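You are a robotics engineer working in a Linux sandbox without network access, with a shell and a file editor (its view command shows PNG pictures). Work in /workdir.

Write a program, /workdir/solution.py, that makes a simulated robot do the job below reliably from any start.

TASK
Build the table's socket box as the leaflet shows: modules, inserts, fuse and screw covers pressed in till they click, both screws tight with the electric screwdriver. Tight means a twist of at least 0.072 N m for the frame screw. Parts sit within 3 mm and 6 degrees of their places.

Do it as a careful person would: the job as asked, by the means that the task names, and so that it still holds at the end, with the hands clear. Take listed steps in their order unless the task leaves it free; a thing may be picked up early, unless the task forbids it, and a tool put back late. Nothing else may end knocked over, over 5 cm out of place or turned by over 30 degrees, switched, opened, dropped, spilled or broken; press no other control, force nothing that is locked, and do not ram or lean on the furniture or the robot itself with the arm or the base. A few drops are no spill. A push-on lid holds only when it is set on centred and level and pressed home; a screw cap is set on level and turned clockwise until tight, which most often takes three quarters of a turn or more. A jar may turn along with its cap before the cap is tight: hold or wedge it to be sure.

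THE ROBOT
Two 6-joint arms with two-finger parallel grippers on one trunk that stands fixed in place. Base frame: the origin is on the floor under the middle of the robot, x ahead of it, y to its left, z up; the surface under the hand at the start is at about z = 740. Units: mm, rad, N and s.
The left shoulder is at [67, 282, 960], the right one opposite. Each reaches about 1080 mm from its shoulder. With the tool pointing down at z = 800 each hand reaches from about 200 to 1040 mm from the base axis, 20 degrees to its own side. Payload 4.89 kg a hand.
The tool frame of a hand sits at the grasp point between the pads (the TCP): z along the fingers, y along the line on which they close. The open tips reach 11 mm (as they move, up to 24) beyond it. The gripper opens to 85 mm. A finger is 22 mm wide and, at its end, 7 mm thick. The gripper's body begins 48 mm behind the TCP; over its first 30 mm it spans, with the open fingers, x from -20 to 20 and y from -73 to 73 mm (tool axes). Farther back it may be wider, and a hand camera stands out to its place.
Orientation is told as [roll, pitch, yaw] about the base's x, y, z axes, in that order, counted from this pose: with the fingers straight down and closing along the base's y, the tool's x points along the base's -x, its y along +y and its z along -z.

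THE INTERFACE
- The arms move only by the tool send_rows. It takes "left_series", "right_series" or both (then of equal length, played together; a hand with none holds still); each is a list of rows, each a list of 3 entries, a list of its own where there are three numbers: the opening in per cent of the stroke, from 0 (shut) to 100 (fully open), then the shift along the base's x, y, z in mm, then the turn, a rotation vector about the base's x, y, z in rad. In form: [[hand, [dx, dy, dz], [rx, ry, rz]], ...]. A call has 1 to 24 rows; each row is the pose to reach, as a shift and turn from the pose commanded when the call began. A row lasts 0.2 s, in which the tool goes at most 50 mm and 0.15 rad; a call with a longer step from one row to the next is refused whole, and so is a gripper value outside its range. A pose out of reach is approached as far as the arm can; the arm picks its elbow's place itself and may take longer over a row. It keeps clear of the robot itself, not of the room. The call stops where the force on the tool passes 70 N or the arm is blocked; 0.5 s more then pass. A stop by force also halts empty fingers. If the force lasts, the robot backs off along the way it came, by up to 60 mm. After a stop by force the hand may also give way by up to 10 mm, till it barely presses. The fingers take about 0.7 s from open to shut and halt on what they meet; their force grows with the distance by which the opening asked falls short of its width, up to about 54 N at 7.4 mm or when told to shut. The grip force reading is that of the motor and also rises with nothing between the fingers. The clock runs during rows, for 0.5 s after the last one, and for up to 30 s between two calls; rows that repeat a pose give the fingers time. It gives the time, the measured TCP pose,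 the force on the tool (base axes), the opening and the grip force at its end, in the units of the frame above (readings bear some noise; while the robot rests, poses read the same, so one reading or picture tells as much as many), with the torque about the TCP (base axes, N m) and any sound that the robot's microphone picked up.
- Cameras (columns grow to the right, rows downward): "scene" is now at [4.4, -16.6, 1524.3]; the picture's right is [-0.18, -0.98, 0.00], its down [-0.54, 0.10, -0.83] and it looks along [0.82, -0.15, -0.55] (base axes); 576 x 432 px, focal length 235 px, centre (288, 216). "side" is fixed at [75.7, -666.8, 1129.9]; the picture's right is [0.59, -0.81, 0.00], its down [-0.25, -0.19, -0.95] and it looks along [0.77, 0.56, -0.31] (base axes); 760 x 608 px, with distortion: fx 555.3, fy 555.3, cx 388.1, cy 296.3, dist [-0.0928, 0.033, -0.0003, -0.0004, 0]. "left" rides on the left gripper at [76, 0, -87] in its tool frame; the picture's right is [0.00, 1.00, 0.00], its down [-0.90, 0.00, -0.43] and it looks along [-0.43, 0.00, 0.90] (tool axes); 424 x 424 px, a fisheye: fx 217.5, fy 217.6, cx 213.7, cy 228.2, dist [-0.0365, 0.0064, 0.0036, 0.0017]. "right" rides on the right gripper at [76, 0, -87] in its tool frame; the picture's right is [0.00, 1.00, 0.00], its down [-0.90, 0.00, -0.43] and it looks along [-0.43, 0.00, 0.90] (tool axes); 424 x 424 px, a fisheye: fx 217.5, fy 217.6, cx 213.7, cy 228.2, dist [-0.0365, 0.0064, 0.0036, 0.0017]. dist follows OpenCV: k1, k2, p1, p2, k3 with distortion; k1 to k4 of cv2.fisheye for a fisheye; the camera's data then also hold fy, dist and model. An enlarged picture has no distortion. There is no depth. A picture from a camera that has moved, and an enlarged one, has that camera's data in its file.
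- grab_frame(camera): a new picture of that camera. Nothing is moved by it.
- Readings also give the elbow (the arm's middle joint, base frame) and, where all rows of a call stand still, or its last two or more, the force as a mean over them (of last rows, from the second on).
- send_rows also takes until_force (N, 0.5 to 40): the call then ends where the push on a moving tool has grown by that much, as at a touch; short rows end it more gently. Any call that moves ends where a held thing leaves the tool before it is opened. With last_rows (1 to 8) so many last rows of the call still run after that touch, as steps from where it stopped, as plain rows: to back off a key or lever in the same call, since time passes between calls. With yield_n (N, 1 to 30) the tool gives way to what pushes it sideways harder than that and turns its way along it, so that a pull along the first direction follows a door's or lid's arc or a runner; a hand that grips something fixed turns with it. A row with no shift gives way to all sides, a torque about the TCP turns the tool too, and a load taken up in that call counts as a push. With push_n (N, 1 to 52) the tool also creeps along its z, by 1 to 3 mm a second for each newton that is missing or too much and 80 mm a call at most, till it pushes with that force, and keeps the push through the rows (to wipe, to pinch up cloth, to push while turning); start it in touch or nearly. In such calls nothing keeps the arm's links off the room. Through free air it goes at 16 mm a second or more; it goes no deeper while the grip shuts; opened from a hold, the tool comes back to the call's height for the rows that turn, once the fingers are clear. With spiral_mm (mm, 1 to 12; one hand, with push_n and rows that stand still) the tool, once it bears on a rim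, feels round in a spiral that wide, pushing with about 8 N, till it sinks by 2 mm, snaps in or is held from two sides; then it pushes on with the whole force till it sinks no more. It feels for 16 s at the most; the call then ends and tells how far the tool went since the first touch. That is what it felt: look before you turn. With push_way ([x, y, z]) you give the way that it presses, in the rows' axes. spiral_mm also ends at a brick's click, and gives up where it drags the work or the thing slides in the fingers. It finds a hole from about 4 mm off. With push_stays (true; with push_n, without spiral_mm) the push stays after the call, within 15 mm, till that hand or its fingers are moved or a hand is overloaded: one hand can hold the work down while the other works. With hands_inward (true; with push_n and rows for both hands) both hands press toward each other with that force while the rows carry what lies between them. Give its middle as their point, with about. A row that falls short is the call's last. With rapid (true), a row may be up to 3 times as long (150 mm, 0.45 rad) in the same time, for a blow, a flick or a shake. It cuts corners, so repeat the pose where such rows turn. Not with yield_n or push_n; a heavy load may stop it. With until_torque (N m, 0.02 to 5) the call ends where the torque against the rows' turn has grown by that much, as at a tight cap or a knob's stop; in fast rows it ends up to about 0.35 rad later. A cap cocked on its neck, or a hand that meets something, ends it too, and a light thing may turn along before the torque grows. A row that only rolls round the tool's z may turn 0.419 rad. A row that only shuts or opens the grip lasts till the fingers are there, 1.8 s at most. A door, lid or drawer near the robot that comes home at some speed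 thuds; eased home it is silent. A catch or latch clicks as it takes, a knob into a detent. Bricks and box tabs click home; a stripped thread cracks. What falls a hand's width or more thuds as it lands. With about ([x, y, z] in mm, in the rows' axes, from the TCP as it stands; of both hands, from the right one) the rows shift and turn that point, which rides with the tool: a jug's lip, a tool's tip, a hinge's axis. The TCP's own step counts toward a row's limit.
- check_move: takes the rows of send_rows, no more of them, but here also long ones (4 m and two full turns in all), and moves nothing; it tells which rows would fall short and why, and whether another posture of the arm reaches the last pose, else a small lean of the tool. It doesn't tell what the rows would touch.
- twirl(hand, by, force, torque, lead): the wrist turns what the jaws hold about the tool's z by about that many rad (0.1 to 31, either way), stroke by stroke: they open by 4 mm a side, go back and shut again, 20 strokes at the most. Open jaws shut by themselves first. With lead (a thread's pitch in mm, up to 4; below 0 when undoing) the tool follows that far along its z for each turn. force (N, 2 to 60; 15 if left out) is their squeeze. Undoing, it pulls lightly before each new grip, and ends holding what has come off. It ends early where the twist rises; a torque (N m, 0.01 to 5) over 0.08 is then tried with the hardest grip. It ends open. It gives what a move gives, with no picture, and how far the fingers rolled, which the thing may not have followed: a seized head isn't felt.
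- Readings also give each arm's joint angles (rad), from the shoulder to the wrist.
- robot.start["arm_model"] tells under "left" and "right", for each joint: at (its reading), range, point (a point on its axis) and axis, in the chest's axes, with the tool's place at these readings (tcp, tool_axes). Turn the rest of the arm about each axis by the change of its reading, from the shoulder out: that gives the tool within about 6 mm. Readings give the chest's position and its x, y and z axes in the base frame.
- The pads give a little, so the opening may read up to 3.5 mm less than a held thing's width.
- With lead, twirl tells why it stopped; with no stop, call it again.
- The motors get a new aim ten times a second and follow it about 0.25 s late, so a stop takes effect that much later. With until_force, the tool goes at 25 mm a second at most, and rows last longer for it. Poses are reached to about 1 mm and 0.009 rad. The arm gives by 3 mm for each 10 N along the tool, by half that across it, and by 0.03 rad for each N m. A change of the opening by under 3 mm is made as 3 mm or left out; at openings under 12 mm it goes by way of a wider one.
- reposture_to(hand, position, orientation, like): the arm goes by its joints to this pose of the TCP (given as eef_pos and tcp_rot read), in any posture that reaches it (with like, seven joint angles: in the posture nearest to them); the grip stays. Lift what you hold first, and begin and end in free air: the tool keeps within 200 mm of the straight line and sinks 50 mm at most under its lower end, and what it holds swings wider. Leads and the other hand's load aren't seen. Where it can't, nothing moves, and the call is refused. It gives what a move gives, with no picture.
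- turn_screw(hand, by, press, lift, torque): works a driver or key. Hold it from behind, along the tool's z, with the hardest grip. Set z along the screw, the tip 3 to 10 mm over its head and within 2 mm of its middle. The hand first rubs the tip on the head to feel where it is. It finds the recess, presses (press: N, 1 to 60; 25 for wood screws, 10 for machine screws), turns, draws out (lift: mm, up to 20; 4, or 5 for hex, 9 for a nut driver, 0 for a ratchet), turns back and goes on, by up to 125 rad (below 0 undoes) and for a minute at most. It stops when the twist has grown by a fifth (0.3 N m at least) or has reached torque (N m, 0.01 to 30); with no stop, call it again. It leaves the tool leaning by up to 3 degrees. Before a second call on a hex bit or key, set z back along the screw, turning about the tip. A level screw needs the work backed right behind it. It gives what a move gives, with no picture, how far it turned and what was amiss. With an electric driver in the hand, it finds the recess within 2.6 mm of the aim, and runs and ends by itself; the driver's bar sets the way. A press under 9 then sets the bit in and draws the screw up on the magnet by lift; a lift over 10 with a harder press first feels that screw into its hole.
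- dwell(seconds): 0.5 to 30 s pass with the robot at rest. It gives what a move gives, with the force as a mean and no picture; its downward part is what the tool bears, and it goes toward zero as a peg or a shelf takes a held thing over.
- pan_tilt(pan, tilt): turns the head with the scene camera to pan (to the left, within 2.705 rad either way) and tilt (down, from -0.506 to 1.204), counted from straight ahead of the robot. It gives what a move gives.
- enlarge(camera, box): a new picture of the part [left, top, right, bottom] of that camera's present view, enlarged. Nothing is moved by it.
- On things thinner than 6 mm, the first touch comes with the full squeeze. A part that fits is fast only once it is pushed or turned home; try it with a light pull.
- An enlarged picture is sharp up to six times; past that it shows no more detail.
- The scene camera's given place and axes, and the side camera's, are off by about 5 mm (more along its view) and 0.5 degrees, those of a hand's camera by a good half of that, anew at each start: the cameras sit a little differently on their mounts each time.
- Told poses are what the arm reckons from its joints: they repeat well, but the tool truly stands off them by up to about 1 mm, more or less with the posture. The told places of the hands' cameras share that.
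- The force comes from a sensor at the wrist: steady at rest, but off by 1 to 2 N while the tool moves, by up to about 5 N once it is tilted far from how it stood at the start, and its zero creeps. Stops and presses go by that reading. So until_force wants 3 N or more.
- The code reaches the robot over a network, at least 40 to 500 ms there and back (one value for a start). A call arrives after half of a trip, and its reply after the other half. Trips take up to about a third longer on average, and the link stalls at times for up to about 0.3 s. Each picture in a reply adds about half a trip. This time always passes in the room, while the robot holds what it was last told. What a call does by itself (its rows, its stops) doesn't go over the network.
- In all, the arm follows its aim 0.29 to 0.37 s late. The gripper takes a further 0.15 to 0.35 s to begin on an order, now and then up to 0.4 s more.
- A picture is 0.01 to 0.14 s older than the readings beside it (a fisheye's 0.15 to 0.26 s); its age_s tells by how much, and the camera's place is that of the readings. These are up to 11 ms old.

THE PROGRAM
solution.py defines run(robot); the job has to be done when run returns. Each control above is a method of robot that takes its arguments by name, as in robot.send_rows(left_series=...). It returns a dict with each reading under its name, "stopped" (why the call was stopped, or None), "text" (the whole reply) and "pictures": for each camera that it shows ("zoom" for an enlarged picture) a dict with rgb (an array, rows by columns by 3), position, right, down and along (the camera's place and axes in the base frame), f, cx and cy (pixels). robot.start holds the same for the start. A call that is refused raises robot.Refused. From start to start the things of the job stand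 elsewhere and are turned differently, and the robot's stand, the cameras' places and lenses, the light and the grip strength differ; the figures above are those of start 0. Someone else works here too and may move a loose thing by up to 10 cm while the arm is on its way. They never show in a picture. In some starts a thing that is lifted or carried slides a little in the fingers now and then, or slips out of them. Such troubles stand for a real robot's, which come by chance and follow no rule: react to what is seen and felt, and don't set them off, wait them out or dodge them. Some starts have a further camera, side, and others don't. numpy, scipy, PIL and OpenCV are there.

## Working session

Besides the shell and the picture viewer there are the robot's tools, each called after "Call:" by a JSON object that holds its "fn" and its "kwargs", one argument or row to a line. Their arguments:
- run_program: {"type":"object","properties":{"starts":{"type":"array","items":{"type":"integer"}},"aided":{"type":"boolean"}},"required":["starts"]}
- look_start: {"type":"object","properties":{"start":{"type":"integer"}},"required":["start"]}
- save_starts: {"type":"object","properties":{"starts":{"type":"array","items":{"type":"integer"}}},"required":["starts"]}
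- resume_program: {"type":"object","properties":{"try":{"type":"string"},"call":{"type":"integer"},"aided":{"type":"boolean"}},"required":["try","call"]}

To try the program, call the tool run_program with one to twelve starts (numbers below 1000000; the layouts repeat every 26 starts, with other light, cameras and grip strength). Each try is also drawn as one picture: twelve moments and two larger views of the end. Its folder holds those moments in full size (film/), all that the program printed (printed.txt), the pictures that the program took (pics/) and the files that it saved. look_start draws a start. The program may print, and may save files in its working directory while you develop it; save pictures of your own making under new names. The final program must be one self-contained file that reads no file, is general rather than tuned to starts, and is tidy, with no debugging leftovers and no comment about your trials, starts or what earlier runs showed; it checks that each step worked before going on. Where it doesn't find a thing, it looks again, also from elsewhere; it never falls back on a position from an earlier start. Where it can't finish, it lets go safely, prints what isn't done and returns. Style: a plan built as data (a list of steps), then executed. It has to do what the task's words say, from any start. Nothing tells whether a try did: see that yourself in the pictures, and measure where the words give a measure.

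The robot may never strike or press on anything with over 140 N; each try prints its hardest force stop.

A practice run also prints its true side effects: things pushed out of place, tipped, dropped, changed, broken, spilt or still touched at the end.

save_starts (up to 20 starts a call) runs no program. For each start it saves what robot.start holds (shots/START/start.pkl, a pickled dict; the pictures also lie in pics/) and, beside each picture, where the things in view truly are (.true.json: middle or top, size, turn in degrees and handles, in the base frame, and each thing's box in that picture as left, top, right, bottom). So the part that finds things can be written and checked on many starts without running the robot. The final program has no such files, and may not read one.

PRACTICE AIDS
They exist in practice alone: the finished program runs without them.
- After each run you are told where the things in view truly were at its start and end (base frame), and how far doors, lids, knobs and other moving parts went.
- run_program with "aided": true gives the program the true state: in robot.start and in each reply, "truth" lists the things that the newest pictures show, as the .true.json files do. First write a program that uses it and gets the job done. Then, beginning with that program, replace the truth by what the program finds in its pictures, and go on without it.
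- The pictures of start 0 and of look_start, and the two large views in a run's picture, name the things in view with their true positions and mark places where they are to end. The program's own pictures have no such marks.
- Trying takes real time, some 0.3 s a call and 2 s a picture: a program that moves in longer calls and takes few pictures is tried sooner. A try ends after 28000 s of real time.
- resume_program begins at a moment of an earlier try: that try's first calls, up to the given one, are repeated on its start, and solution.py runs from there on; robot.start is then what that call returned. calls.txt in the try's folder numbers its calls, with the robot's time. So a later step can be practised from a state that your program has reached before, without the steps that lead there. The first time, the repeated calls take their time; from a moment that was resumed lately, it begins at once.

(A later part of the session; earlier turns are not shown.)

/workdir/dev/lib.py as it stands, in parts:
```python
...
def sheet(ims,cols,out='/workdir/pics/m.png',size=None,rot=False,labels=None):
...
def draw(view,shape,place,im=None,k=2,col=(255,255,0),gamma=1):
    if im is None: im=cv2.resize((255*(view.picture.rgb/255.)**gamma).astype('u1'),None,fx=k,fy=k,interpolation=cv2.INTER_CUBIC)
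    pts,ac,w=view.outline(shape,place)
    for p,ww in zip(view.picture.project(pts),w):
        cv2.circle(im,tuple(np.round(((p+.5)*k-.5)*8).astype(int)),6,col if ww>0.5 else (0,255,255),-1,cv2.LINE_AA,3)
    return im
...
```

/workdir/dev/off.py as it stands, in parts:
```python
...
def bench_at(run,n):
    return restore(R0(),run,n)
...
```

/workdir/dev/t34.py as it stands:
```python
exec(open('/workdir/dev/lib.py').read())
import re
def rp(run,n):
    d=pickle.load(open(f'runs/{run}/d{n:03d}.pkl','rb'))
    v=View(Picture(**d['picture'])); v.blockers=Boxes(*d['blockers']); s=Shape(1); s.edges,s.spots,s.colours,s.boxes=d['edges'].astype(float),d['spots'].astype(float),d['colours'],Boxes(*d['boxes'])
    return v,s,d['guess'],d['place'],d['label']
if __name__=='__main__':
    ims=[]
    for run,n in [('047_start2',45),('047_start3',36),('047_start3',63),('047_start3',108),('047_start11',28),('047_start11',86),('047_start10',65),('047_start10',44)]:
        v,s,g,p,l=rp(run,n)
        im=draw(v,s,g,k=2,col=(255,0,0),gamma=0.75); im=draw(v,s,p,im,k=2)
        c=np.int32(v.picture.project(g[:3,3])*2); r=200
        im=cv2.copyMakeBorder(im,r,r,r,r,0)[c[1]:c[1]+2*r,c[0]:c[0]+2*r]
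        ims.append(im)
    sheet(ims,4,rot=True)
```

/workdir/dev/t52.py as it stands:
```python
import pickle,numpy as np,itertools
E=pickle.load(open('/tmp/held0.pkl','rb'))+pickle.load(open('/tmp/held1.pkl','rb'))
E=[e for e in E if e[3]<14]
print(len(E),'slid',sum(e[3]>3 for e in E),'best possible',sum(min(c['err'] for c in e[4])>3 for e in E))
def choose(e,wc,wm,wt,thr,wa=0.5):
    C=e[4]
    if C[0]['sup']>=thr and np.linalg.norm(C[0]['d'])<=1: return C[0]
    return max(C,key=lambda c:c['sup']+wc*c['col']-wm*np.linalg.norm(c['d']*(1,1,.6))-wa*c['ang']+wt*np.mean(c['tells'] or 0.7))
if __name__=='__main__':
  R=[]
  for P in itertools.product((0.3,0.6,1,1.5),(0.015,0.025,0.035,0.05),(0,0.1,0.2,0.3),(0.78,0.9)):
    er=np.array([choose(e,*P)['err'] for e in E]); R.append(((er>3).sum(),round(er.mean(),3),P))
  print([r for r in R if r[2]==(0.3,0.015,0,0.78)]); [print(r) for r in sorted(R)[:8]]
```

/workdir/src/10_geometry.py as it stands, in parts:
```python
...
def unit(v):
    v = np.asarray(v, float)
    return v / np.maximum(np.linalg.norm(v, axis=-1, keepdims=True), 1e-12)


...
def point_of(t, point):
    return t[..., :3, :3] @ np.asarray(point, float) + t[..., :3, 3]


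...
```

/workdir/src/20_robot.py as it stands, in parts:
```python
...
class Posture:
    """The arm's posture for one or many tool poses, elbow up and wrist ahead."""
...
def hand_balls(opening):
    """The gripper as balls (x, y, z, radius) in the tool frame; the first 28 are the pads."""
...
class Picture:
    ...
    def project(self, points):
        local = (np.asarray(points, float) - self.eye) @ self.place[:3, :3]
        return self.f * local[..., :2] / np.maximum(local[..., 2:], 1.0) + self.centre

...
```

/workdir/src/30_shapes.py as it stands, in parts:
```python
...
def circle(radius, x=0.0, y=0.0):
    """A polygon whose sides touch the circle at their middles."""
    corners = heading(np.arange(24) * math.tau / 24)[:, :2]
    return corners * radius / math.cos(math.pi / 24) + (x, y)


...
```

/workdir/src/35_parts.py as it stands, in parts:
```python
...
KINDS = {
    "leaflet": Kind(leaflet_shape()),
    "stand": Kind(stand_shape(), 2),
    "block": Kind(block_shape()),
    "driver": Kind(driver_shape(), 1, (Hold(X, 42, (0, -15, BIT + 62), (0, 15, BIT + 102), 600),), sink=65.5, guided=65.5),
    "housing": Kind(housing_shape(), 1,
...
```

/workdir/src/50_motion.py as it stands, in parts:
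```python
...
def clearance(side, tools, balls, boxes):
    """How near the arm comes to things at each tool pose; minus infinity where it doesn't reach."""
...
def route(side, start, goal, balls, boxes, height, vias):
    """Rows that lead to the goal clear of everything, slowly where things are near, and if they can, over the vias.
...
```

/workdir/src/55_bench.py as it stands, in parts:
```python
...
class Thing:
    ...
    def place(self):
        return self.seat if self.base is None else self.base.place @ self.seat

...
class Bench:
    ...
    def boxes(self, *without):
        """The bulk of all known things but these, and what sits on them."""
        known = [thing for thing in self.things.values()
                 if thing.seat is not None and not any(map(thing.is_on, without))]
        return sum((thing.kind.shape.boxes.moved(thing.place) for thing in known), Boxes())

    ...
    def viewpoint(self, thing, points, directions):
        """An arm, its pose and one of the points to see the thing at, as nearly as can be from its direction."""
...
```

```bash
cd /workdir; cat > /tmp/t.py <<'EOF'
__name__='x'
exec(open('/workdir/dev/t52.py').read())
from collections import defaultdict
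D=defaultdict(list)
for e in E:
    c=choose(e,0.6,0.035,0.25,0.78)
    if c['tells']: D[e[2]].append((round(float(np.mean(c['tells'])),2),round(float(np.max(c['tells'])),1),len(c['tells']),e[0][:3]+e[0][9:],e[1]))
for k,v in D.items(): print(k,len(v),*[' '.join(map(str,x))+' |' for x in sorted(v)[:7]])
EOF
python3 /tmp/t.py | cut -c1-250;  f(){ grep -v '^      ' runs/052_start$1/trace.txt | grep -v 'take: \|line up' | cut -c1-140; }; f 14 | sed -n '/16 put in the screw 2/,/ 19 put/p' | grep -v draw | head -120
```

```text
797 slid 35 best possible 26
switch 51 0.38 1.0 8 05112 22 | 0.38 1.0 8 05112 24 | 0.79 1.0 8 0479 13 | 0.89 1.0 8 0474 35 | 0.91 1.0 8 0514 19 | 0.94 1.0 8 0474 33 | 0.96 1.0 8 0510 30 |
mains 79 0.64 1.0 12 0514 27 | 0.64 1.0 12 05221 21 | 0.67 1.0 11 04710 17 | 0.69 1.0 12 0514 23 | 0.71 1.0 12 05221 17 | 0.74 1.0 12 0472 27 | 0.74 1.0 12 0477 17 |
charger 36 1.0 1.0 8 0471 25 | 1.0 1.0 8 0471 27 | 1.0 1.0 8 04710 34 | 1.0 1.0 8 04710 36 | 1.0 1.0 8 04711 23 | 1.0 1.0 8 04712 26 | 1.0 1.0 8 04712 29 |
blue insert 159 0.0 0.0 4 0471 32 | 0.0 0.0 4 0471 50 | 0.0 0.0 4 0473 46 | 0.0 0.0 4 0474 52 | 0.0 0.0 4 0475 32 | 0.0 0.0 4 0475 35 | 0.0 0.0 4 0478 42 |
grey carrier 34 0.85 1.0 8 0473 32 | 1.0 1.0 8 04710 53 | 1.0 1.0 8 04711 42 | 1.0 1.0 8 0472 71 | 1.0 1.0 8 0473 77 | 1.0 1.0 8 0477 49 | 1.0 1.0 8 0511 43 |
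purple insert 137 0.0 0.0 4 0477 54 | 0.01 0.0 4 0477 60 | 0.02 0.1 4 0477 62 | 0.78 1.0 4 0473 89 | 0.85 1.0 4 0516 60 | 0.86 1.0 4 0513 61 | 0.87 1.0 4 0513 63 |
beige carrier 37 0.83 1.0 8 05218 50 | 0.88 1.0 8 05113 75 | 0.9 1.0 8 0510 3 | 0.94 1.0 8 05222 58 | 1.0 1.0 8 04710 80 | 1.0 1.0 8 0472 76 | 1.0 1.0 8 0472 90 |
fuse 40 0.8 0.9 4 05112 86 | 0.92 1.0 4 05112 91 | 0.93 1.0 4 0513 73 | 0.96 1.0 4 0516 70 | 1.0 1.0 4 04710 84 | 1.0 1.0 4 04710 87 | 1.0 1.0 4 0472 94 |
yellow insert 43 0.81 1.0 4 05111 85 | 0.97 1.0 4 05225 86 | 0.98 1.0 4 05225 88 | 1.0 1.0 4 04710 97 | 1.0 1.0 4 04710 100 | 1.0 1.0 4 04710 102 | 1.0 1.0 4 0472 109 |
green insert 36 0.98 1.0 4 05225 117 | 0.99 1.0 4 05216 84 | 1.0 1.0 4 04710 116 | 1.0 1.0 4 04710 118 | 1.0 1.0 4 0472 122 | 1.0 1.0 4 0511 93 | 1.0 1.0 4 0511 96 |
inlet 2 0.9 1.0 6 0513 3 | 1.0 1.0 6 05215 3 |
ck 899 16 put in the screw 2
  #138 inspect screw 2 0.34 lead 0.8 [ 2.3  0.5 -0. ] 
  #139 inspect screw 2 0.37 lead 1.1 [ 2.4  1.2 -0.1] 
  #140 round screw 2 0.43 lead 0.9 [ 3.5  1.3 -0. ] 
found screw 2 0.65 [ 950. -198.  744.]
  #144 inspect screw 2 0.40 lead 1.3 [ 3.7 -0.8  0.1] 
  #145 round screw 2 0.42 lead 1.0 [ 3.2 -0.1 -0.1] 
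shove screw 2 right [20. 35.  0.] cost -2.34
  #149 inspect screw 2 0.31 lead 0.1 [ -2.7 -12.2  -0. ] 
  #150 round screw 2 0.47 lead 0.7 [ -7.2 -17.1  -0.5] 
screw 2: r w9 39>39 c4.8 via [702.   8.] z0
  #154 confirm screw 2 0.53 [0.9 0.6 0.1]
  #155 held 0.32 [-0.2 -0.  -0. ] 0.0 
  set down True 0.1
  #156 inspect screw 2 0.56 lead 2.0 [-1.1  0.1 -0.1] 
  #157 round screw 2 0.54 lead 2.6 [-0.9 -0.6 -0.5] 
screw 2: l w9 51>-30 c2.1
  #161 confirm screw 2 0.68 [ 1.2 -0.6  0.2]
  #162 held 0.70 [-0.3  0.1 -0.1] -0.0 
  #163 confirm housing 0.74 [ 1.5  0.1 -0.9]
  base 0.70 [-0.6 -0.1 -0.1]
  in: touched False sunk 4.5 of 5.3 force [0. 1. 1.] 
ck 1078 17 tighten the screw 1
driver: r w42 30>30 c0.9
  #164 confirm driver 0.88 [-7.3 -2.  -0.8]
  bit height 3.0
  #165 head housing 0.79 [-2.2 -0.8  0. ]
  #166 head driver 0.72 [1.2 2.2 0. ] [ 11.  -2. -13.]
  tighten nudge (0, 0, 0) at [0.  0.5] depth 6.2 height 0.4  [0.7 1.5 8.3]
  tighten nudge (-2, 0, 0) at [-2.3 -0. ] depth 6.6 height 0.4  [ 1.1 -0.8  5.8]
  tighten nudge (2, 0, 0) at [2.3 3.3] depth 6.1 height 0.8  [0.  1.3 9. ]
  tighten nudge (0, -1.5, 0) at [ 0.4 -1.1] depth 6.4 height 0.8  [ 0.8 -0.1  9.9]
  tighten nudge (0, 1.5, 0) at [-0.3  1.9] depth 4.4 height 0.7  [0.5 1.2 7.9]
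  tighten nudge (-2, -1.5, 0) at [-3.9 -1.1] depth -1.5 height 8.5  [ 1.5  1.1 -3.1]
  tighten nudge (-2, 1.5, 0) at [-1.4  2.7] depth -1.5 height 8.5  [ 0.7  1.9 -3.5]
  tighten nudge (2, -1.5, 0) at [ 2.3 -1.9] depth 6.3 height 0.4  [0.7 0.8 9. ]
  tighten nudge (2, 1.5, 0) at [2.6 0.8] depth 6.8 height 0.6  [1.  0.9 9.1]
  tighten nudge (-4, 0, 0) at [-4.5 -0.2] depth -1.0 height 8.0  [ 1.8  2.3 -3.2]
  tighten nudge (4, 0, 0) at [4.1 1.2] depth 6.5 height 0.6  [1.  1.5 9.1]
  tighten nudge (-4, -1.5, 0) at [-4.1 -1.3] depth -0.7 height 7.7  [ 1.7  1.5 -3.8]
  tighten nudge (-4, 1.5, 0) at [-4.5  1.6] depth 0.4 height 6.6  [ 2.   1.4 -4. ]
  tighten nudge (4, -1.5, 0) at [ 5.6 -2.5] depth 6.6 height 0.6  [-0.1  1.2  8.8]
  tighten nudge (4, 1.5, 0) at [3.8 0.9] depth 6.4 height 0.5  [1.3 0.6 7.9]
  tighten nudge (0, -3, 0) at [-0.1 -3.6] depth 6.5 height 0.5  [1.9 0.7 6.4]
  tighten nudge (0, 3, 0) at [0.6 3.7] depth -1.5 height 8.5  [ 1.3  1.  -3.6]
  tighten nudge (-2, -3, 0) at [-1.9 -1.5] depth 4.6 height 0.2  [-0.2  0.5  8.1]
  tighten nudge (-2, 3, 0) at [-0.1  3.6] depth -1.2 height 8.2  [ 1.9  0.7 -3.1]
  tighten nudge (2, -3, 0) at [ 1.1 -3.3] depth 6.4 height 0.3  [-0.1  1.  11.9]
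  tighten nudge (2, 3, 0) at [2.2 3.1] depth 4.7 height 0.3  [1.6 1.1 7.8]
  tighten nudge (-6, 0, 0) at [-6.8 -0.8] depth -1.1 height 8.1  [ 2.3  1.1 -3.3]
  tighten nudge (6, 0, 0) at [6.  0.9] depth 6.6 height 0.5  [1.3 0.9 8. ]
  tighten nudge (-6, -1.5, 0) at [-6.  -1.1] depth -1.3 height 8.3  [ 1.5  1.  -3.5]
  tighten nudge (-6, 1.5, 0) at [-5.5  1.5] depth -0.7 height 7.7  [ 1.5  1.5 -2.8]
  bit height -0.8
  #167 head stand 0.80 [-3.1  0.3 -0. ]
  #168 head driver 0.64 [-1.6 -3.8  0. ] [-6.  2.  3.]
  in: touched True sunk 0.6 of 67.3 force [ 1.  2. -3.] 
  push 1: sunk 0.5 moved [-0.4  0.5  0. ]  
  push 1: sunk 64.3 moved [  1.4   0.  -63.7]  it sank and bears again, or i 
driver: r w42 30>30 c1.5
  #169 confirm driver 0.91 [ 3.3  1.9 -1.2]
  bit height 1.9
  #170 head housing 0.77 [-2. -1.  0.]
  #171 head driver 0.71 [-3.8 -1.9  0. ] [-12.   2.   3.]
  tighten nudge (0, 0, 0) at [1.3 1.1] depth -1.2 height 8.2  [ 1.   1.3 -3.2]
  tighten nudge (-2, 0, 0) at [-2.4 -0.4] depth 0.7 height 6.3  [ 1.7  1.5 -3.1]
  tighten nudge (2, 0, 0) at [2.9 0.8] depth -1.2 height 8.2  [ 0.7  1.2 -2.5]
  tighten nudge (0, -1.5, 0) at [ 0.7 -2.5] depth -1.5 height 8.5  [ 1.1  1.8 -2.6]
  tighten nudge (0, 1.5, 0) at [0.8 1.1] depth -1.3 height 8.3  [ 0.8  1.8 -1.7]
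  tighten nudge (-2, -1.5, 0) at [-1.6  0.2] depth 0.5 height 6.5  [ 0.8  0.9 -2.8]
  tighten nudge (-2, 1.5, 0) at [-1.2  1.3] depth 0.4 height 6.6  [ 1.1  0.6 -3.1]
  tighten nudge (2, -1.5, 0) at [ 1.3 -0.9] depth -1.3 height 8.3  [ 1.1  1.1 -3.3]
  tighten nudge (2, 1.5, 0) at [3.5 2.3] depth 4.6 height 0.4  [2.3 1.6 8.4]
  tighten nudge (-4, 0, 0) at [-3.7  0.7] depth 0.7 height 6.3  [ 0.2  2.1 -2.7]
  tighten nudge (4, 0, 0) at [4.  0.5] depth 6.4 height 0.3  [-0.1  1.8  9.7]
  tighten nudge (-4, -1.5, 0) at [-4.  -1.1] depth 0.7 height 6.3  [ 1.3  2.9 -2.9]
  tighten nudge (-4, 1.5, 0) at [-3.8  0.9] depth 0.1 height 6.9  [ 0.6  0.4 -2.4]
  tighten nudge (4, -1.5, 0) at [ 5.1 -2.1] depth 6.5 height 0.3  [1.  0.7 9.8]
  tighten nudge (4, 1.5, 0) at [4.8 1.9] depth 6.7 height 0.5  [0.8 1.5 8.5]
  tighten nudge (0, -3, 0) at [-0.3 -2.9] depth -1.2 height 8.2  [ 1.2  1.8 -3.8]
  tighten nudge (0, 3, 0) at [-0.9  4. ] depth 6.6 height 0.4  [1.4 1.8 7.9]
  tighten nudge (-2, -3, 0) at [-1.3 -2.5] depth -1.3 height 8.3  [ 0.9  2.  -2. ]
  tighten nudge (-2, 3, 0) at [-3.6  3.5] depth -1.6 height 8.6  [ 1.2  1.5 -2.5]
  tighten nudge (2, -3, 0) at [ 1.7 -3.2] depth 6.5 height 0.3  [0.2 1.8 8.7]
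  tighten nudge (2, 3, 0) at [2.2 2.6] depth 6.4 height 0.6  [0.7 1.9 8.1]
  tighten nudge (-6, 0, 0) at [-5.3  0.9] depth 0.6 height 6.4  [ 0.1  1.3 -2. ]
  tighten nudge (6, 0, 0) at [ 7.3 -0.6] depth 6.5 height 0.4  [1.  2.4 8. ]
  tighten nudge (-6, -1.5, 0) at [-5.9 -1.9] depth -1.4 height 8.4  [ 0.9  1.7 -2.5]
  tighten nudge (-6, 1.5, 0) at [-5.7  2.3] depth -1.4 height 8.4  [ 1.7  1.6 -1.7]
  bit height 0.8
  #172 head stand 0.74 [-3.6  0.3  0. ]
  #173 head driver 0.62 [-0.1  1.3  0. ] [ -4.   1. -16.]
  in: touched True sunk 0.0 of 67.4 force [ 1.  2. -2.] 
  push 1: sunk 0.0 moved [-0.4  1.3  0. ]  
  push 1: sunk 63.8 moved [  0.8  -1.1 -63.8]  it sank and bears again, or i 
driver: r w42 45>45 c1.6
  #174 confirm driver 0.88 [0.6 0.5 1.2]
  bit height 1.2
  #175 head housing 0.77 [-2.2 -1.5  0. ]
  #176 head driver 0.27 [-7.6  1.7  0. ] [ 0.  0. 54.]
  tighten nudge (0, 0, 0) at [-0.2  0. ] depth 0.4 height 6.6  [ 2.2  1.8 -2.3]
  tighten nudge (-2, 0, 0) at [-2.7  0.9] depth -1.3 height 8.3  [ 1.1  3.2 -2.4]
  tighten nudge (2, 0, 0) at [ 1.  -0.3] depth 0.9 height 6.1  [ 1.4  2.  -3.3]
  tighten nudge (0, -1.5, 0) at [ 0.7 -1.6] depth 0.5 height 6.5  [ 2.7  2.1 -2.5]
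  tighten nudge (0, 1.5, 0) at [-1.   1.4] depth -1.2 height 8.2  [ 1.   3.  -1.8]
  tighten nudge (-2, -1.5, 0) at [-1.6 -1. ] depth -1.0 height 8.0  [ 1.2  2.5 -2.3]
  tighten nudge (-2, 1.5, 0) at [-1.8  1.3] depth -1.3 height 8.3  [ 0.7  2.6 -1.9]
  tighten nudge (2, -1.5, 0) at [ 1.  -2.8] depth 1.0 height 6.0  [ 1.5  4.3 -1.4]
  tighten nudge (2, 1.5, 0) at [3.  1.4] depth -1.1 height 8.1  [ 1.4  2.  -2.4]
  tighten nudge (-4, 0, 0) at [-5.2 -0.2] depth 4.9 height 0.1  [-0.2  0.5 10.8]
  tighten nudge (4, 0, 0) at [8.2 0. ] depth 6.6 height 0.4  [0.5 2.9 8.8]
  tighten nudge (-4, -1.5, 0) at [-2.3 -0.1] depth 2.3 height 1.2 heard: click [1.1 3.7 8.1]
ck 1739 18 tighten the screw 2
  bit height -0.1
  #177 head housing 0.80 [-2.1 -3.2  0. ]
  #178 head driver 0.36 [-8.6 -2.3  0. ] [-1. -0. 94.]
  tighten nudge (0, 0, 0) at [ 0.  -1.2] depth 0.7 height 6.3  [ 0.4  3.3 -2.7]
  tighten nudge (-2, 0, 0) at [-3.  -0.5] depth 2.1 height -0.0 heard: click [0.4 1.6 8.1]
ck 1761 19 put in the driver
```

```bash
cd /workdir; cat > /tmp/t.py <<'EOF'
exec(open('/workdir/dev/off.py').read())
def desc(t): return f"{t[:3,3].round()} pt{t[:3,2].round(2)} x{t[:3,0].round(1)}"
def tryview(b,t,dirs):
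    for d in dirs:
        arm,tool,pt=b.viewpoint(t,[t.place[:3,3]],[d]); t0=time.time()
        r=route(arm.side,arm.aim,tool,hand_balls(85),b.boxes(),90,())
        P=Posture(arm.side,tool)
        print(arm.side,desc(tool),'stretch',P.stretch.round(),'roll',P.roll.round(2),'room',clearance(arm.side,tool[None],hand_balls(85),b.boxes()).round(1),r and len(r),round(time.time()-t0,1))
        if r: arm.aim=tool
b=bench_at('052_start24',229); tryview(b,b['grommet'],[Z]+[unit(Z+s) for s in (X,Y,-X,-Y)])
b=bench_at('052_start14',899); t=b['screw 2']; print(t.place[:3,3],b['stand'].place[:3,3]); way=t.place[:3,2]*(1,1,0); tryview(b,t,[Z]+[unit(Z+s) for s in (way, np.cross(way, Z), -way, np.cross(Z, way))])
EOF
python3 /tmp/t.py; grep -n -B12 -A3 'set down True -2.5' runs/052_start16/trace.txt | cut -c1-150 | tail -8;  sed -n '/set down True -2.5/,/#85 /p' runs/052_start16/trace.txt | cut -c1-120 | head -40
```

```text
right [1025.  -99.  816.] pt[ 0.5   0.   -0.87] x[-0.9  0.  -0.5] stretch 806.0 roll 0.19 room [17.9] None 1.0
right [1025.  -99.  816.] pt[ 0.5   0.   -0.87] x[-0.9  0.  -0.5] stretch 806.0 roll 0.19 room [17.9] None 0.9
right [1030.  -95.  844.] pt[ 0.68 -0.18 -0.71] x[-0.7  0.2 -0.7] stretch 800.0 roll 0.4 room [18.9] 26 0.1
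right [1025.  -99.  816.] pt[ 0.5   0.   -0.87] x[-0.9  0.  -0.5] stretch 806.0 roll 0.19 room [17.9] 5 0.0
right [1025.  -99.  816.] pt[ 0.5   0.   -0.87] x[-0.9  0.  -0.5] stretch 806.0 roll 0.19 room [17.9] 3 0.0
[ 950.36 -200.26  743.36] [ 951.07 -288.47  773.7 ]
right [ 915. -140.  804.] pt[ 0.13 -0.22 -0.97] x[ 0.5 -0.8  0.3] stretch 782.0 roll -1.87 room [20.2] 17 0.0
right [ 941. -192.  809.] pt[ 0.  0. -1.] x[ 0.7 -0.7  0. ] stretch 805.0 roll -2.25 room [13.7] 7 0.0
right [ 971. -178.  831.] pt[ 0.18  0.18 -0.97] x[-0.7 -0.7 -0.3] stretch 786.0 roll -0.7 room [13.3] None 1.1
right [ 957. -203.  836.] pt[ 0.43 -0.25 -0.87] x[-0.7  0.4 -0.5] stretch 738.0 roll 0.63 room [14.7] None 1.1
right [ 915. -140.  804.] pt[ 0.13 -0.22 -0.97] x[ 0.5 -0.8  0.3] stretch 782.0 roll -1.87 room [20.2] 7 0.0
649-      r n3 d[ -2.1  -1.1 -45.1] at [ 879.2 -328.8  795. ] err [ 0.07 -0.18 -0.03] [1. 2. 4.] F[-0. -1.  0.] w17.3 {'until_force': 9}  
650-  #84 held 0.63 [-4.5  0.  -2.1] 0.0 true-est [-2.8 -0.1  2. ] tilt 1/0
651-      r n2 d[-2.8 -0.2 -4. ] at [ 876.8 -329.1  791. ] err [ 0.47 -0.28  0.03] [2. 2. 2.] F[-1. -1.  1.] w17.3   
652-      r n18 d[  0.   0. -20.] at [ 876.6 -329.1  778.5] err [ 0.19 -0.23  7.52] [ 1. -2.  2.] F[-0. -1.  1.] w17.3 {'until_force': 4.0} stopped in
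653:  set down True -2.5
654-      r n1 d[0. 0. 0.] at [ 876.6 -329.2  778.5] err [ 0.  -0.1  0. ] [-0.  1.  0.] F[-1. -1.  1.] w25.7   
655-      r n4 d[ 0.   0.  23.7] at [ 876.3 -329.1  802.2] err [-0.3   0.05 -0.  ] [-0.  0.  0.] F[-0. -1. -0.] w25.7   
656-      l n2 d[0. 0. 0.] at [ 460.4  449.7 1050.3] err [ 0.42 -0.28  0.22] [-4. -2. -0.] F[1. 2. 1.] w25.7   
  set down True -2.5
      r n1 d[0. 0. 0.] at [ 876.6 -329.2  778.5] err [ 0.  -0.1  0. ] [-0.  1.  0.] F[-1. -1.  1.] w25.7   
      r n4 d[ 0.   0.  23.7] at [ 876.3 -329.1  802.2] err [-0.3   0.05 -0.  ] [-0.  0.  0.] F[-0. -1. -0.] w25.7   
      l n2 d[0. 0. 0.] at [ 460.4  449.7 1050.3] err [ 0.42 -0.28  0.22] [-4. -2. -0.] F[1. 2. 1.] w25.7   
      r n1 d[0. 0. 0.] at [ 876.2 -329.1  802.1] err [-0.3   0.03 -0.1 ] [-0.  0.  0.] F[-1. -1.  0.] w85.2   
      r n10 d[-106.4 -190.9  232.8] at [ 769.9 -519.9 1035.1] err [-0.1  0.1  0.1] [-2.  0. -4.] F[-1. -1. -0.] w85.2   
      r n6 d[  0. 208.  -0.] at [ 769.8 -311.5 1035.1] err [-0.2  0.5  0.1] [-4.  0. -4.] F[-1. -1. -0.] w85.2   
      r n6 d[  0.  207.9  -0. ] at [ 770.4 -103.6 1035.2] err [0.4 0.4 0.2] [-4. -0.  5.] F[-1. -2. -0.] w85.2   
      r n5 d[ 1.299e+02 -1.000e-01 -0.000e+00] at [ 900.  -104.1 1035.2] err [ 0.  -0.1  0.2] [-0.  2.  3.] F[-1. -1.  0
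      r n6 d[   0. -208.   -0.] at [ 899.9 -311.6 1034.8] err [-0.1  0.4 -0.2] [-0.  2.  3.] F[-1. -1.  0.] w85.2   
      r n6 d[   0.  -208.1    0. ] at [ 900.  -520.2 1034.9] err [ 0.  -0.2 -0.1] [ 0.  2. -5.] F[-1. -1. -0.] w85.2   
      l n1 d[0. 0. 0.] at [ 460.3  449.9 1050.2] err [ 0.25 -0.04  0.08] [-3. -1. -0.] F[1. 1. 1.] w85.2   
      r n12 d[-440.   70.   15.] at [ 460.  -449.8 1049.5] err [ 0.   0.2 -0.5] [-3.  0.  0.] F[-1. -2.  0.] w85.2   
      l n9 d[309.9  70.1 -15.1] at [ 770.   520.1 1035.2] err [0.  0.1 0.2] [-7. -2. -0.] F[0. 1. 1.] w85.2   
      l n6 d[   0. -208.   -0.] at [ 770.1  312.1 1035. ] err [0.1 0.1 0. ] [-3. -3. -0.] F[0. 2. 1.] w85.2   
      l n6 d[  -0. -208.    0.] at [ 770.4  104.1 1034.7] err [ 0.4  0.1 -0.3] [-3. -3. -0.] F[0. 2. 1.] w85.2   
      l n5 d[129.9  -0.    0. ] at [ 900.1  104.3 1035.2] err [0.1 0.3 0.2] [2. 2. 0.] F[-0.  2.  1.] w85.2   
      l n6 d[ -0. 208.  -0.] at [ 899.3  311.8 1036. ] err [-0.7 -0.2  1. ] [0. 1. 0.] F[-0.  2.  1.] w85.2   
      l n6 d[ 1.00e-01  2.08e+02 -2.00e-01] at [ 900.   520.  1035.3] err [0.  0.  0.3] [0. 2. 0.] F[-0.  2.  0.] w85.2 
      l n12 d[-440.  -70.   15.] at [ 460.7  449.8 1050. ] err [ 0.7 -0.2  0. ] [-5. -1. -0.] F[1. 1. 1.] w85.2   
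      r n2 d[0. 0. 0.] at [ 459.9 -450.1 1049.7] err [-0.1  -0.13 -0.22] [-2.  0.  0.] F[-1. -2. -0.] w85.2   
      l n2 d[0. 0. 0.] at [ 460.6  449.7 1050.1] err [ 0.48 -0.27  0.1 ] [-4.  0.  0.] F[0. 1. 1.] w85.2   
      r n8 d[280.  -10.  -14.9] at [ 740.  -459.5 1034.6] err [ 0.   0.5 -0.4] [ 0. -2.  5.] F[-2. -2.  0.] w85.2   
      r n6 d[0.000e+00 2.079e+02 1.000e-01] at [ 740.2 -252.6 1034.9] err [ 0.2 -0.6 -0.1] [-0. -3. -4.] F[-1. -2.  0.] 
      r n6 d[ -0.  208.1   0. ] at [ 739.8  -44.  1035. ] err [-0.2  0.   0. ] [ 0. -4.  5.] F[-2. -2.  0.] w85.2   
      r n5 d[130.   0.   0.] at [ 869.6  -44.5 1035.2] err [-0.4 -0.5  0.2] [-4. -1.  3.] F[-1. -2.  1.] w85.2   
      r n6 d[ 1.000e-01 -2.079e+02 -0.000e+00] at [ 870.1 -252.  1035.4] err [0.1 0.  0.4] [-0. -3. -4.] F[-1. -1.  0.] 
      r n6 d[-0.00e+00 -2.08e+02 -1.00e-01] at [ 870.1 -460.  1035.1] err [0.1 0.  0.1] [ 2. -3. -5.] F[-1. -0.  0.] w85
      r n11 d[-410.   10.   15.] at [ 459.9 -449.7 1049.4] err [-0.1  0.3 -0.6] [ 2. -3.  0.] F[-1. -2.  0.] w85.2   
      l n9 d[279.8 130.1 -15. ] at [ 739.8  580.3 1034.7] err [-0.2  0.3 -0.3] [ 0. -2.  0.] F[0. 1. 1.] w85.2   
      l n6 d[   0. -208.    0.] at [ 740.1  371.7 1035.1] err [ 0.1 -0.3  0.1] [ 1. -4.  0.] F[1. 2. 1.] w85.2   
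      l n6 d[  -0. -208.   -0.] at [ 739.9  163.2 1035.1] err [-0.1 -0.8  0.1] [ 1. -4.  0.] F[1. 2. 1.] w85.2   
      l n5 d[ 1.3e+02  1.0e-01 -0.0e+00] at [ 869.5  164.3 1035. ] err [-0.5  0.3  0. ] [-4.  2. -1.] F[-1.  2.  0.] w85
      l n6 d[1.00e-01 2.08e+02 0.00e+00] at [ 870.   372.3 1035. ] err [0.  0.3 0. ] [-5. -0. -1.] F[-1.  2.  0.] w85.2 
      l n6 d[  0. 208.   0.] at [ 870.3  580.1 1035. ] err [0.3 0.1 0. ] [ 3. -0. -1.] F[-1.  2.  0.] w85.2   
      l n12 d[-410. -130.   15.] at [ 459.5  450.  1049.9] err [-0.5  0.  -0.1] [-2.  0. -2.] F[1. 1. 1.] w85.2   
      r n17 d[ 477.7  150.3 -207.3] at [ 937.4 -300.1  842.5] err [-0.25 -0.45 -0.15] [-1. -3. -2.] F[-1. -1.  0.] w85.2
  #85 inspect green insert 0.80 lead 3.9 [ 0.5 -1.  -0.1] true-est [0.5 0.2 0.1] tilt 0/1
```

```bash
cd /workdir; f(){ grep -v '^      ' runs/052_start$1/trace.txt | grep -v 'line up' | cut -c1-130; }; f 18 | sed -n '/ 9 fit in the fuse/,/ 10 fit/p' | head -50; f 18 | sed -n '/16 put in the screw 2/,/ 17 tighten/p' | grep -v 'take: '| head -70; f 17 | sed -n '/ 17 tighten/,/ 19 put/p' | grep -v draw | awk 'NR<14 || NR>32'
```

```text
ck 412 9 fit in the fuse
  #64 inspect fuse 0.80 lead 5.0 [-2.9 -2.8  0.2] true-est [ 0.9  1.2 -0.2] tilt 90/90
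fuse: r w12 0>0 c3.9 via [ 894. -216.] z0
  #65 confirm fuse 0.78 [0.2 0.  0.2]
  take: touched None floor 5.4 force [ 1. -0.  1.]
  take: width 0.0 force [ 0. -3. 12.] seat [0.2 1.3 4.8]
  #66 inspect fuse 0.81 lead 5.0 [1.3 1.2 0.1] true-est [ 0.1  0.6 -0.1] tilt 90/90
  #67 round fuse 0.87 lead 5.0 [ 1.5  1.8 -0.7] true-est [-0.1 -0.   0.7] tilt 90/90
fuse: r w12 0>0 c3.9 via [ 894. -216.] z0
  #71 confirm fuse 0.88 [-0.   0.3  0.3]
  take: touched None floor 5.5 force [ 1. -0.  1.]
  take: width 0.0 force [ 1. -0. 10.] seat [-0.3 -0.6  4.8]
  #72 inspect fuse 0.82 lead 5.0 [-0.7 -1.4  0. ] true-est [ 0.1  1.  -0. ] tilt 90/90
  #73 round fuse 0.87 lead 5.0 [-0.4 -0.8 -0.9] true-est [-0.2  0.4  0.9] tilt 90/90
fuse: r w12 15>15 c4.1 via [ 670. -184.] z0
  #77 confirm fuse 0.84 [-0.1 -0.5  0.1]
  take: touched -0.4 floor 3.1 force [ 2. -0.  2.]
  take: width 11.5 force [ 1. -0.  1.] seat [-0.1  0.2 -0.1]
  #78 held 0.63 [ 0.1 -0.1 -0. ] -0.0 true-est [ 0.4 -0.5  0.9] tilt 90/90
  set down True -0.3
  #79 inspect fuse 0.81 lead 5.0 [-0.3 -0.  -0.4] true-est [0.2 0.6 0.4] tilt 90/90
fuse: r w12 60>-30 c2.3
  #80 confirm fuse 0.86 [0.4 0.1 0.3]
  take: touched -0.2 floor 0.8 force [ 1. -1.  1.]
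  take: width 11.5 force [ 1. -1. -1.] seat [0.  0.2 0.6]
  #81 held 0.74 [ 0.9 -0.1  0.4] -0.0 true-est [1.1 0.7 0.3] tilt 0/0
  #82 confirm housing 0.79 [-0.5 -0.4 -0.9]
  base 0.75 [-0.3  0.1 -0. ]
  #83 held 0.76 [-0.  -0.   0.1] -0.0 true-est [1.2 0.5 0.4] tilt 0/0
  #84 confirm housing 0.85 [-0.2  0.1 -1.1]
  base 0.74 [ 0.  0. -0.]
  in: touched True sunk 3.1 of 9.4 force [ 1.  0. -0.] 
  push 0: sunk 7.8 moved [ 0.1 -0.5 -4.8]  
  press left lean 0: first 14.4, at 30 N -0.8 [-7.  2. 28.] heard: snap
ck 576 10 fit in the blue insert
ck 860 16 put in the screw 2
  #129 inspect screw 2 0.54 lead 2.5 [ 0.9  1.7 -0.1] 
  #130 round screw 2 0.61 lead 3.2 [ 0.9  1.2 -1.3] 
shove screw 2 left [ 0. 20.  0.] cost -1.36
  #134 inspect screw 2 0.34 lead 1.2 [-0.4 -9.9 -0. ] 
  #135 round screw 2 0.59 lead 3.5 [ -0.7 -15.9  -0.9] 
shove screw 2 left [ 0. 20.  0.] cost -1.34
  #139 inspect screw 2 0.30 lead 0.8 [-0.4 -7.2  0. ] 
  #140 round screw 2 0.58 lead 3.0 [ -0.1 -15.5  -1.1] 
shove screw 2 left [ 0. 20.  0.] cost -1.34
  #144 inspect screw 2 0.33 lead 1.3 [-2.  -8.2  0. ] 
  #145 round screw 2 0.58 lead 3.3 [ -0.2 -14.5  -0.6] 
shove screw 2 left [  0. 190.   0.] cost -1.53
  #149 inspect screw 2 0.24 lead 0.1 [ 8.4 -9.3 -0. ] 
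  #150 round screw 2 0.57 lead 2.7 [  8.7 -22.4  -1. ] 
screw 2: l w9 51>-30 c2.1
  #154 confirm screw 2 0.60 [0.1 0.1 0.1]
found screw 2 0.64 [905. 232. 749.]
  #155 inspect screw 2 0.55 lead 10.0 [-1.7  0.3  0. ] 
  #156 round screw 2 0.53 lead 3.6 [-1.5 -0.  -0.5] 
shove screw 2 left [20.  0.  0.] cost -3.11
  #160 inspect screw 2 0.60 lead 10.0 [ 0.1 -0.1  0. ] 
  #161 round screw 2 0.55 lead 4.4 [ 0.5 -0.4 -0.2] 
shove screw 2 left [ 5. 19.  0.] cost -3.09
  #165 inspect screw 2 0.49 lead 9.7 [-2.6 -5.9  0.1] 
  #166 round screw 2 0.55 lead 4.8 [-2.6 -6.  -0.5] 
shove screw 2 left [ -0. -20.   0.] cost -3.10
  #170 inspect screw 2 0.53 lead 10.0 [-1.   6.2 -0. ] 
  #171 round screw 2 0.54 lead 4.2 [-0.1  6.4 -0.4] 
shove screw 2 left [ -0. -20.   0.] cost -3.06
  #175 inspect screw 2 0.59 lead 10.0 [-0.9  6.2 -0.1] 
  #176 round screw 2 0.55 lead 4.2 [-0.   6.4 -0.8] 
shove screw 2 left [ 0. 20.  0.] cost -3.04
  #180 inspect screw 2 0.66 lead 10.0 [ 0.  -4.9  0.1] 
  #181 round screw 2 0.57 lead 5.1 [ 0.2 -4.4 -0.6] 
shove screw 2 left [ -0. -20.   0.] cost -3.08
  #185 inspect screw 2 0.65 lead 10.0 [ 1.  -0.3 -0.1] 
  #186 round screw 2 0.55 lead 4.6 [ 1.3  0.  -0.3] 
shove screw 2 left [ -0. -20.   0.] cost -3.04
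  #190 inspect screw 2 0.68 lead 10.0 [0.1 5.  0.5] 
  #191 round screw 2 0.56 lead 5.1 [-0.1  5.6 -0.3] 
shove screw 2 left [ 0. 20.  0.] cost -3.04
  #195 inspect screw 2 0.63 lead 10.0 [ 1.3 -9.   0.1] 
  #196 round screw 2 0.55 lead 4.7 [ 1.5 -8.7 -0.3] 
shove screw 2 left [ -0. -20.   0.] cost -3.05
  #200 inspect screw 2 0.71 lead 10.0 [0.2 6.5 0.6] 
  #201 round screw 2 0.55 lead 5.0 [ 0.2  6.7 -0.3] 
shove screw 2 left [ -0. -20.   0.] cost -3.02
  #205 inspect screw 2 0.69 lead 10.0 [0.5 2.2 0.4] 
  #206 round screw 2 0.57 lead 4.7 [ 0.4  2.4 -0.3] 
shove screw 2 left [ -0. -20.   0.] cost -3.01
  #210 inspect screw 2 0.47 lead 9.4 [2.  3.9 0. ] 
  #211 round screw 2 0.55 lead 1.8 [ 3.7 -2.8 -6.7] 
screw 2: l w9 51>-30 c2.1
  #215 confirm screw 2 0.63 [-0.  -0.2  0.2]
  #216 held 0.76 [-0.2 -0.  -0.1] -0.0 
  #217 confirm housing 0.77 [-0.2  0.  -0.9]
  base 0.65 [-0.3  0.  -0. ]
  in: touched False sunk 4.4 of 4.6 force [-1. -2. -1.] 
ck 1353 17 tighten the screw 1
ck 912 17 tighten the screw 1
driver: r w42 -45>-45 c4.4
  #139 confirm driver 0.69 [0.  0.2 0.3]
  take: touched None floor 185.2 force [-6.  1.  1.]
  take: width 42.1 force [-5.  1.  1.] seat [ 0.1 -0.5 -0.1]
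  bit height 0.4
  #140 head housing 0.86 [1.  6.2 0.1]
  #141 head driver 0.74 [ 0.5 -1.1  0. ] [ 5. -1. -0.]
  tighten nudge (0, 0, 0) at [ 0.6 -0.9] depth -4.8 height 11.8  [-5.1  1.1 -1.6]
  tighten nudge (-2, 0, 0) at [-3.   1.2] depth -2.7 height 9.7  [-5.1  0.5 -2.6]
  tighten nudge (2, 0, 0) at [ 2.8 -0.4] depth -4.3 height 11.3  [-4.4  0.5 -2.2]
  tighten nudge (0, -1.5, 0) at [-0.9 -1.3] depth -2.6 height 9.6  [-6.5  1.9 -2.8]
  tighten nudge (0, 1.5, 0) at [0.5 0.9] depth -4.9 height 11.9  [-5.7  0.6 -2.6]
  tighten nudge (-6, 1.5, 0) at [-5.7  1.6] depth 1.2 height 3.8  [-5.6  4.6  6.7]
  bit height -4.1
  #142 head stand 0.91 [-0.3  6.1 -0.1]
  #143 head driver 0.62 [-0.9  1.   0. ] [ 6. -1. -7.]
  in: touched True sunk 11.2 of 67.1 force [-5.  1. -3.] 
  push 0: sunk 20.0 moved [ 0.2  0.  -8.8]  
  push 0: sunk 31.1 moved [ -0.2  -0.1 -11.1]  
  push 0: sunk 40.6 moved [-0.3  0.1 -9.5]  
  push 0: sunk 49.7 moved [ 0.4 -0.1 -9.1]  
  push 0: sunk 60.4 moved [  0.    0.2 -10.7]  
driver: r w42 -45>-45 c5.0
  #144 confirm driver 0.68 [-0.8  0.2 -0.7]
  take: touched None floor 184.4 force [-6.  1.  2.]
  take: width 42.1 force [-5.  1.  1.] seat [0.3 0.7 0.2]
  bit height 1.1
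  #145 head housing 0.85 [0.2 5.8 0.1]
  #146 head driver 0.74 [-0.5 -0.3  0. ] [ 6. -1. -9.]
  tighten nudge (0, 0, 0) at [0.1 0.8] depth 1.8 height 0.0 heard: click [-6.7  1.2  7.4]
ck 1204 18 tighten the screw 2
  bit height -4.2
  #147 head housing 0.84 [ 0.4  6.1 -0.1]
  #148 head driver 0.71 [0.2 1.7 0. ] [13.  4.  5.]
  tighten nudge (0, 0, 0) at [0.2 0.4] depth -0.1 height 7.1  [-3.6  0.7 -1.8]
  tighten nudge (-2, 0, 0) at [-3.  0.] depth 1.9 height 0.2 heard: click [-7.1 -1.4 11. ]
ck 1228 19 put in the driver
```

```bash
cd /workdir; cat > /tmp/t.py <<'EOF'
__name__='x'
exec(open('/workdir/dev/t52.py').read())
L=[]
for e in E:
    c=choose(e,0.6,0.035,0.25,0.78)
    if 'insert' in e[2] and c['tells'] and np.mean(c['tells'])<0.5: L.append((e[0],e[1],c['q'],e[2],np.round(c['tells'],1),round(c['err'],1)))
for l in L: print(l[0],l[1],l[3],l[4],l[5])
exec(open('/workdir/dev/t34.py').read())
ims=[]
for run,n,p,name,_,_ in L[:4]+L[-8:]:
    v,s,g,_,l=rp(run,n)
    im=draw(v,s,p,k=2,gamma=0.75)
    for pt,nn,c in KINDS[name].shape.tells:
        if pt[2]>0: cv2.circle(im,tuple(np.int32((v.picture.project(point_of(p,pt))+.5)*2)),3,(255,0,255),1)
    c=np.int32(v.picture.project(point_of(p,(0,0,8)))*2); r=130
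    im=cv2.copyMakeBorder(im,r,r,r,r,0)[c[1]:c[1]+2*r,c[0]:c[0]+2*r]
    ims.append(im)
sheet(ims,6,rot=True,size=200)
EOF
python3 /tmp/t.py
```

```text
797 slid 35 best possible 26
047_start10 44 blue insert [0.9 0.7 0.2 0.1] 0.4
047_start10 48 blue insert [0.8 0.7 0.1 0.1] 0.7
047_start3 46 blue insert [0. 0. 0. 0.] 3.4
047_start5 32 blue insert [0. 0. 0. 0.] 1.7
047_start5 35 blue insert [0. 0. 0. 0.] 0.7
047_start8 42 blue insert [0. 0. 0. 0.] 0.2
047_start8 52 blue insert [0. 0. 0. 0.] 0.6
047_start8 55 blue insert [0. 0. 0. 0.] 2.5
047_start8 65 blue insert [0.7 0.3 0.1 0. ] 1.1
051_start0 55 blue insert [0.6 0.3 0.4 0.3] 0.3
051_start13 45 blue insert [0.8 0.5 0.3 0.1] 0.9
051_start13 48 blue insert [0.6 0.3 0.3 0.2] 1.9
051_start6 49 blue insert [0.2 0.3 0.8 0.4] 0.5
052_start14 33 blue insert [0.8 0.4 0.2 0.1] 0.4
052_start14 42 blue insert [0.5 0.3 0.3 0.2] 0.8
052_start18 35 blue insert [0.4 0.  0.4 0.4] 1.3
047_start1 32 blue insert [0. 0. 0. 0.] 1.2
047_start1 50 blue insert [0. 0. 0. 0.] 1.0
047_start4 52 blue insert [0. 0. 0. 0.] 2.1
047_start7 46 blue insert [0.7 0.6 0.3 0.4] 1.2
047_start7 54 purple insert [0. 0. 0. 0.] 1.1
047_start7 60 purple insert [0. 0. 0. 0.] 2.6
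047_start7 62 purple insert [0.  0.  0.1 0. ] 1.6
047_start9 52 blue insert [0.  0.1 0.8 0.7] 1.9
051_start1 40 blue insert [0.  0.4 0.3 0.2] 0.8
051_start12 57 blue insert [1. 1. 0. 0.] 1.2
051_start3 39 blue insert [0.4 0.4 0.5 0.3] 1.4
051_start3 41 blue insert [0.5 0.5 0.3 0.2] 0.9
051_start3 44 blue insert [0.4 0.2 0.3 0.2] 1.2
052_start15 35 blue insert [0.7 0.6 0.1 0.2] 0.8
```

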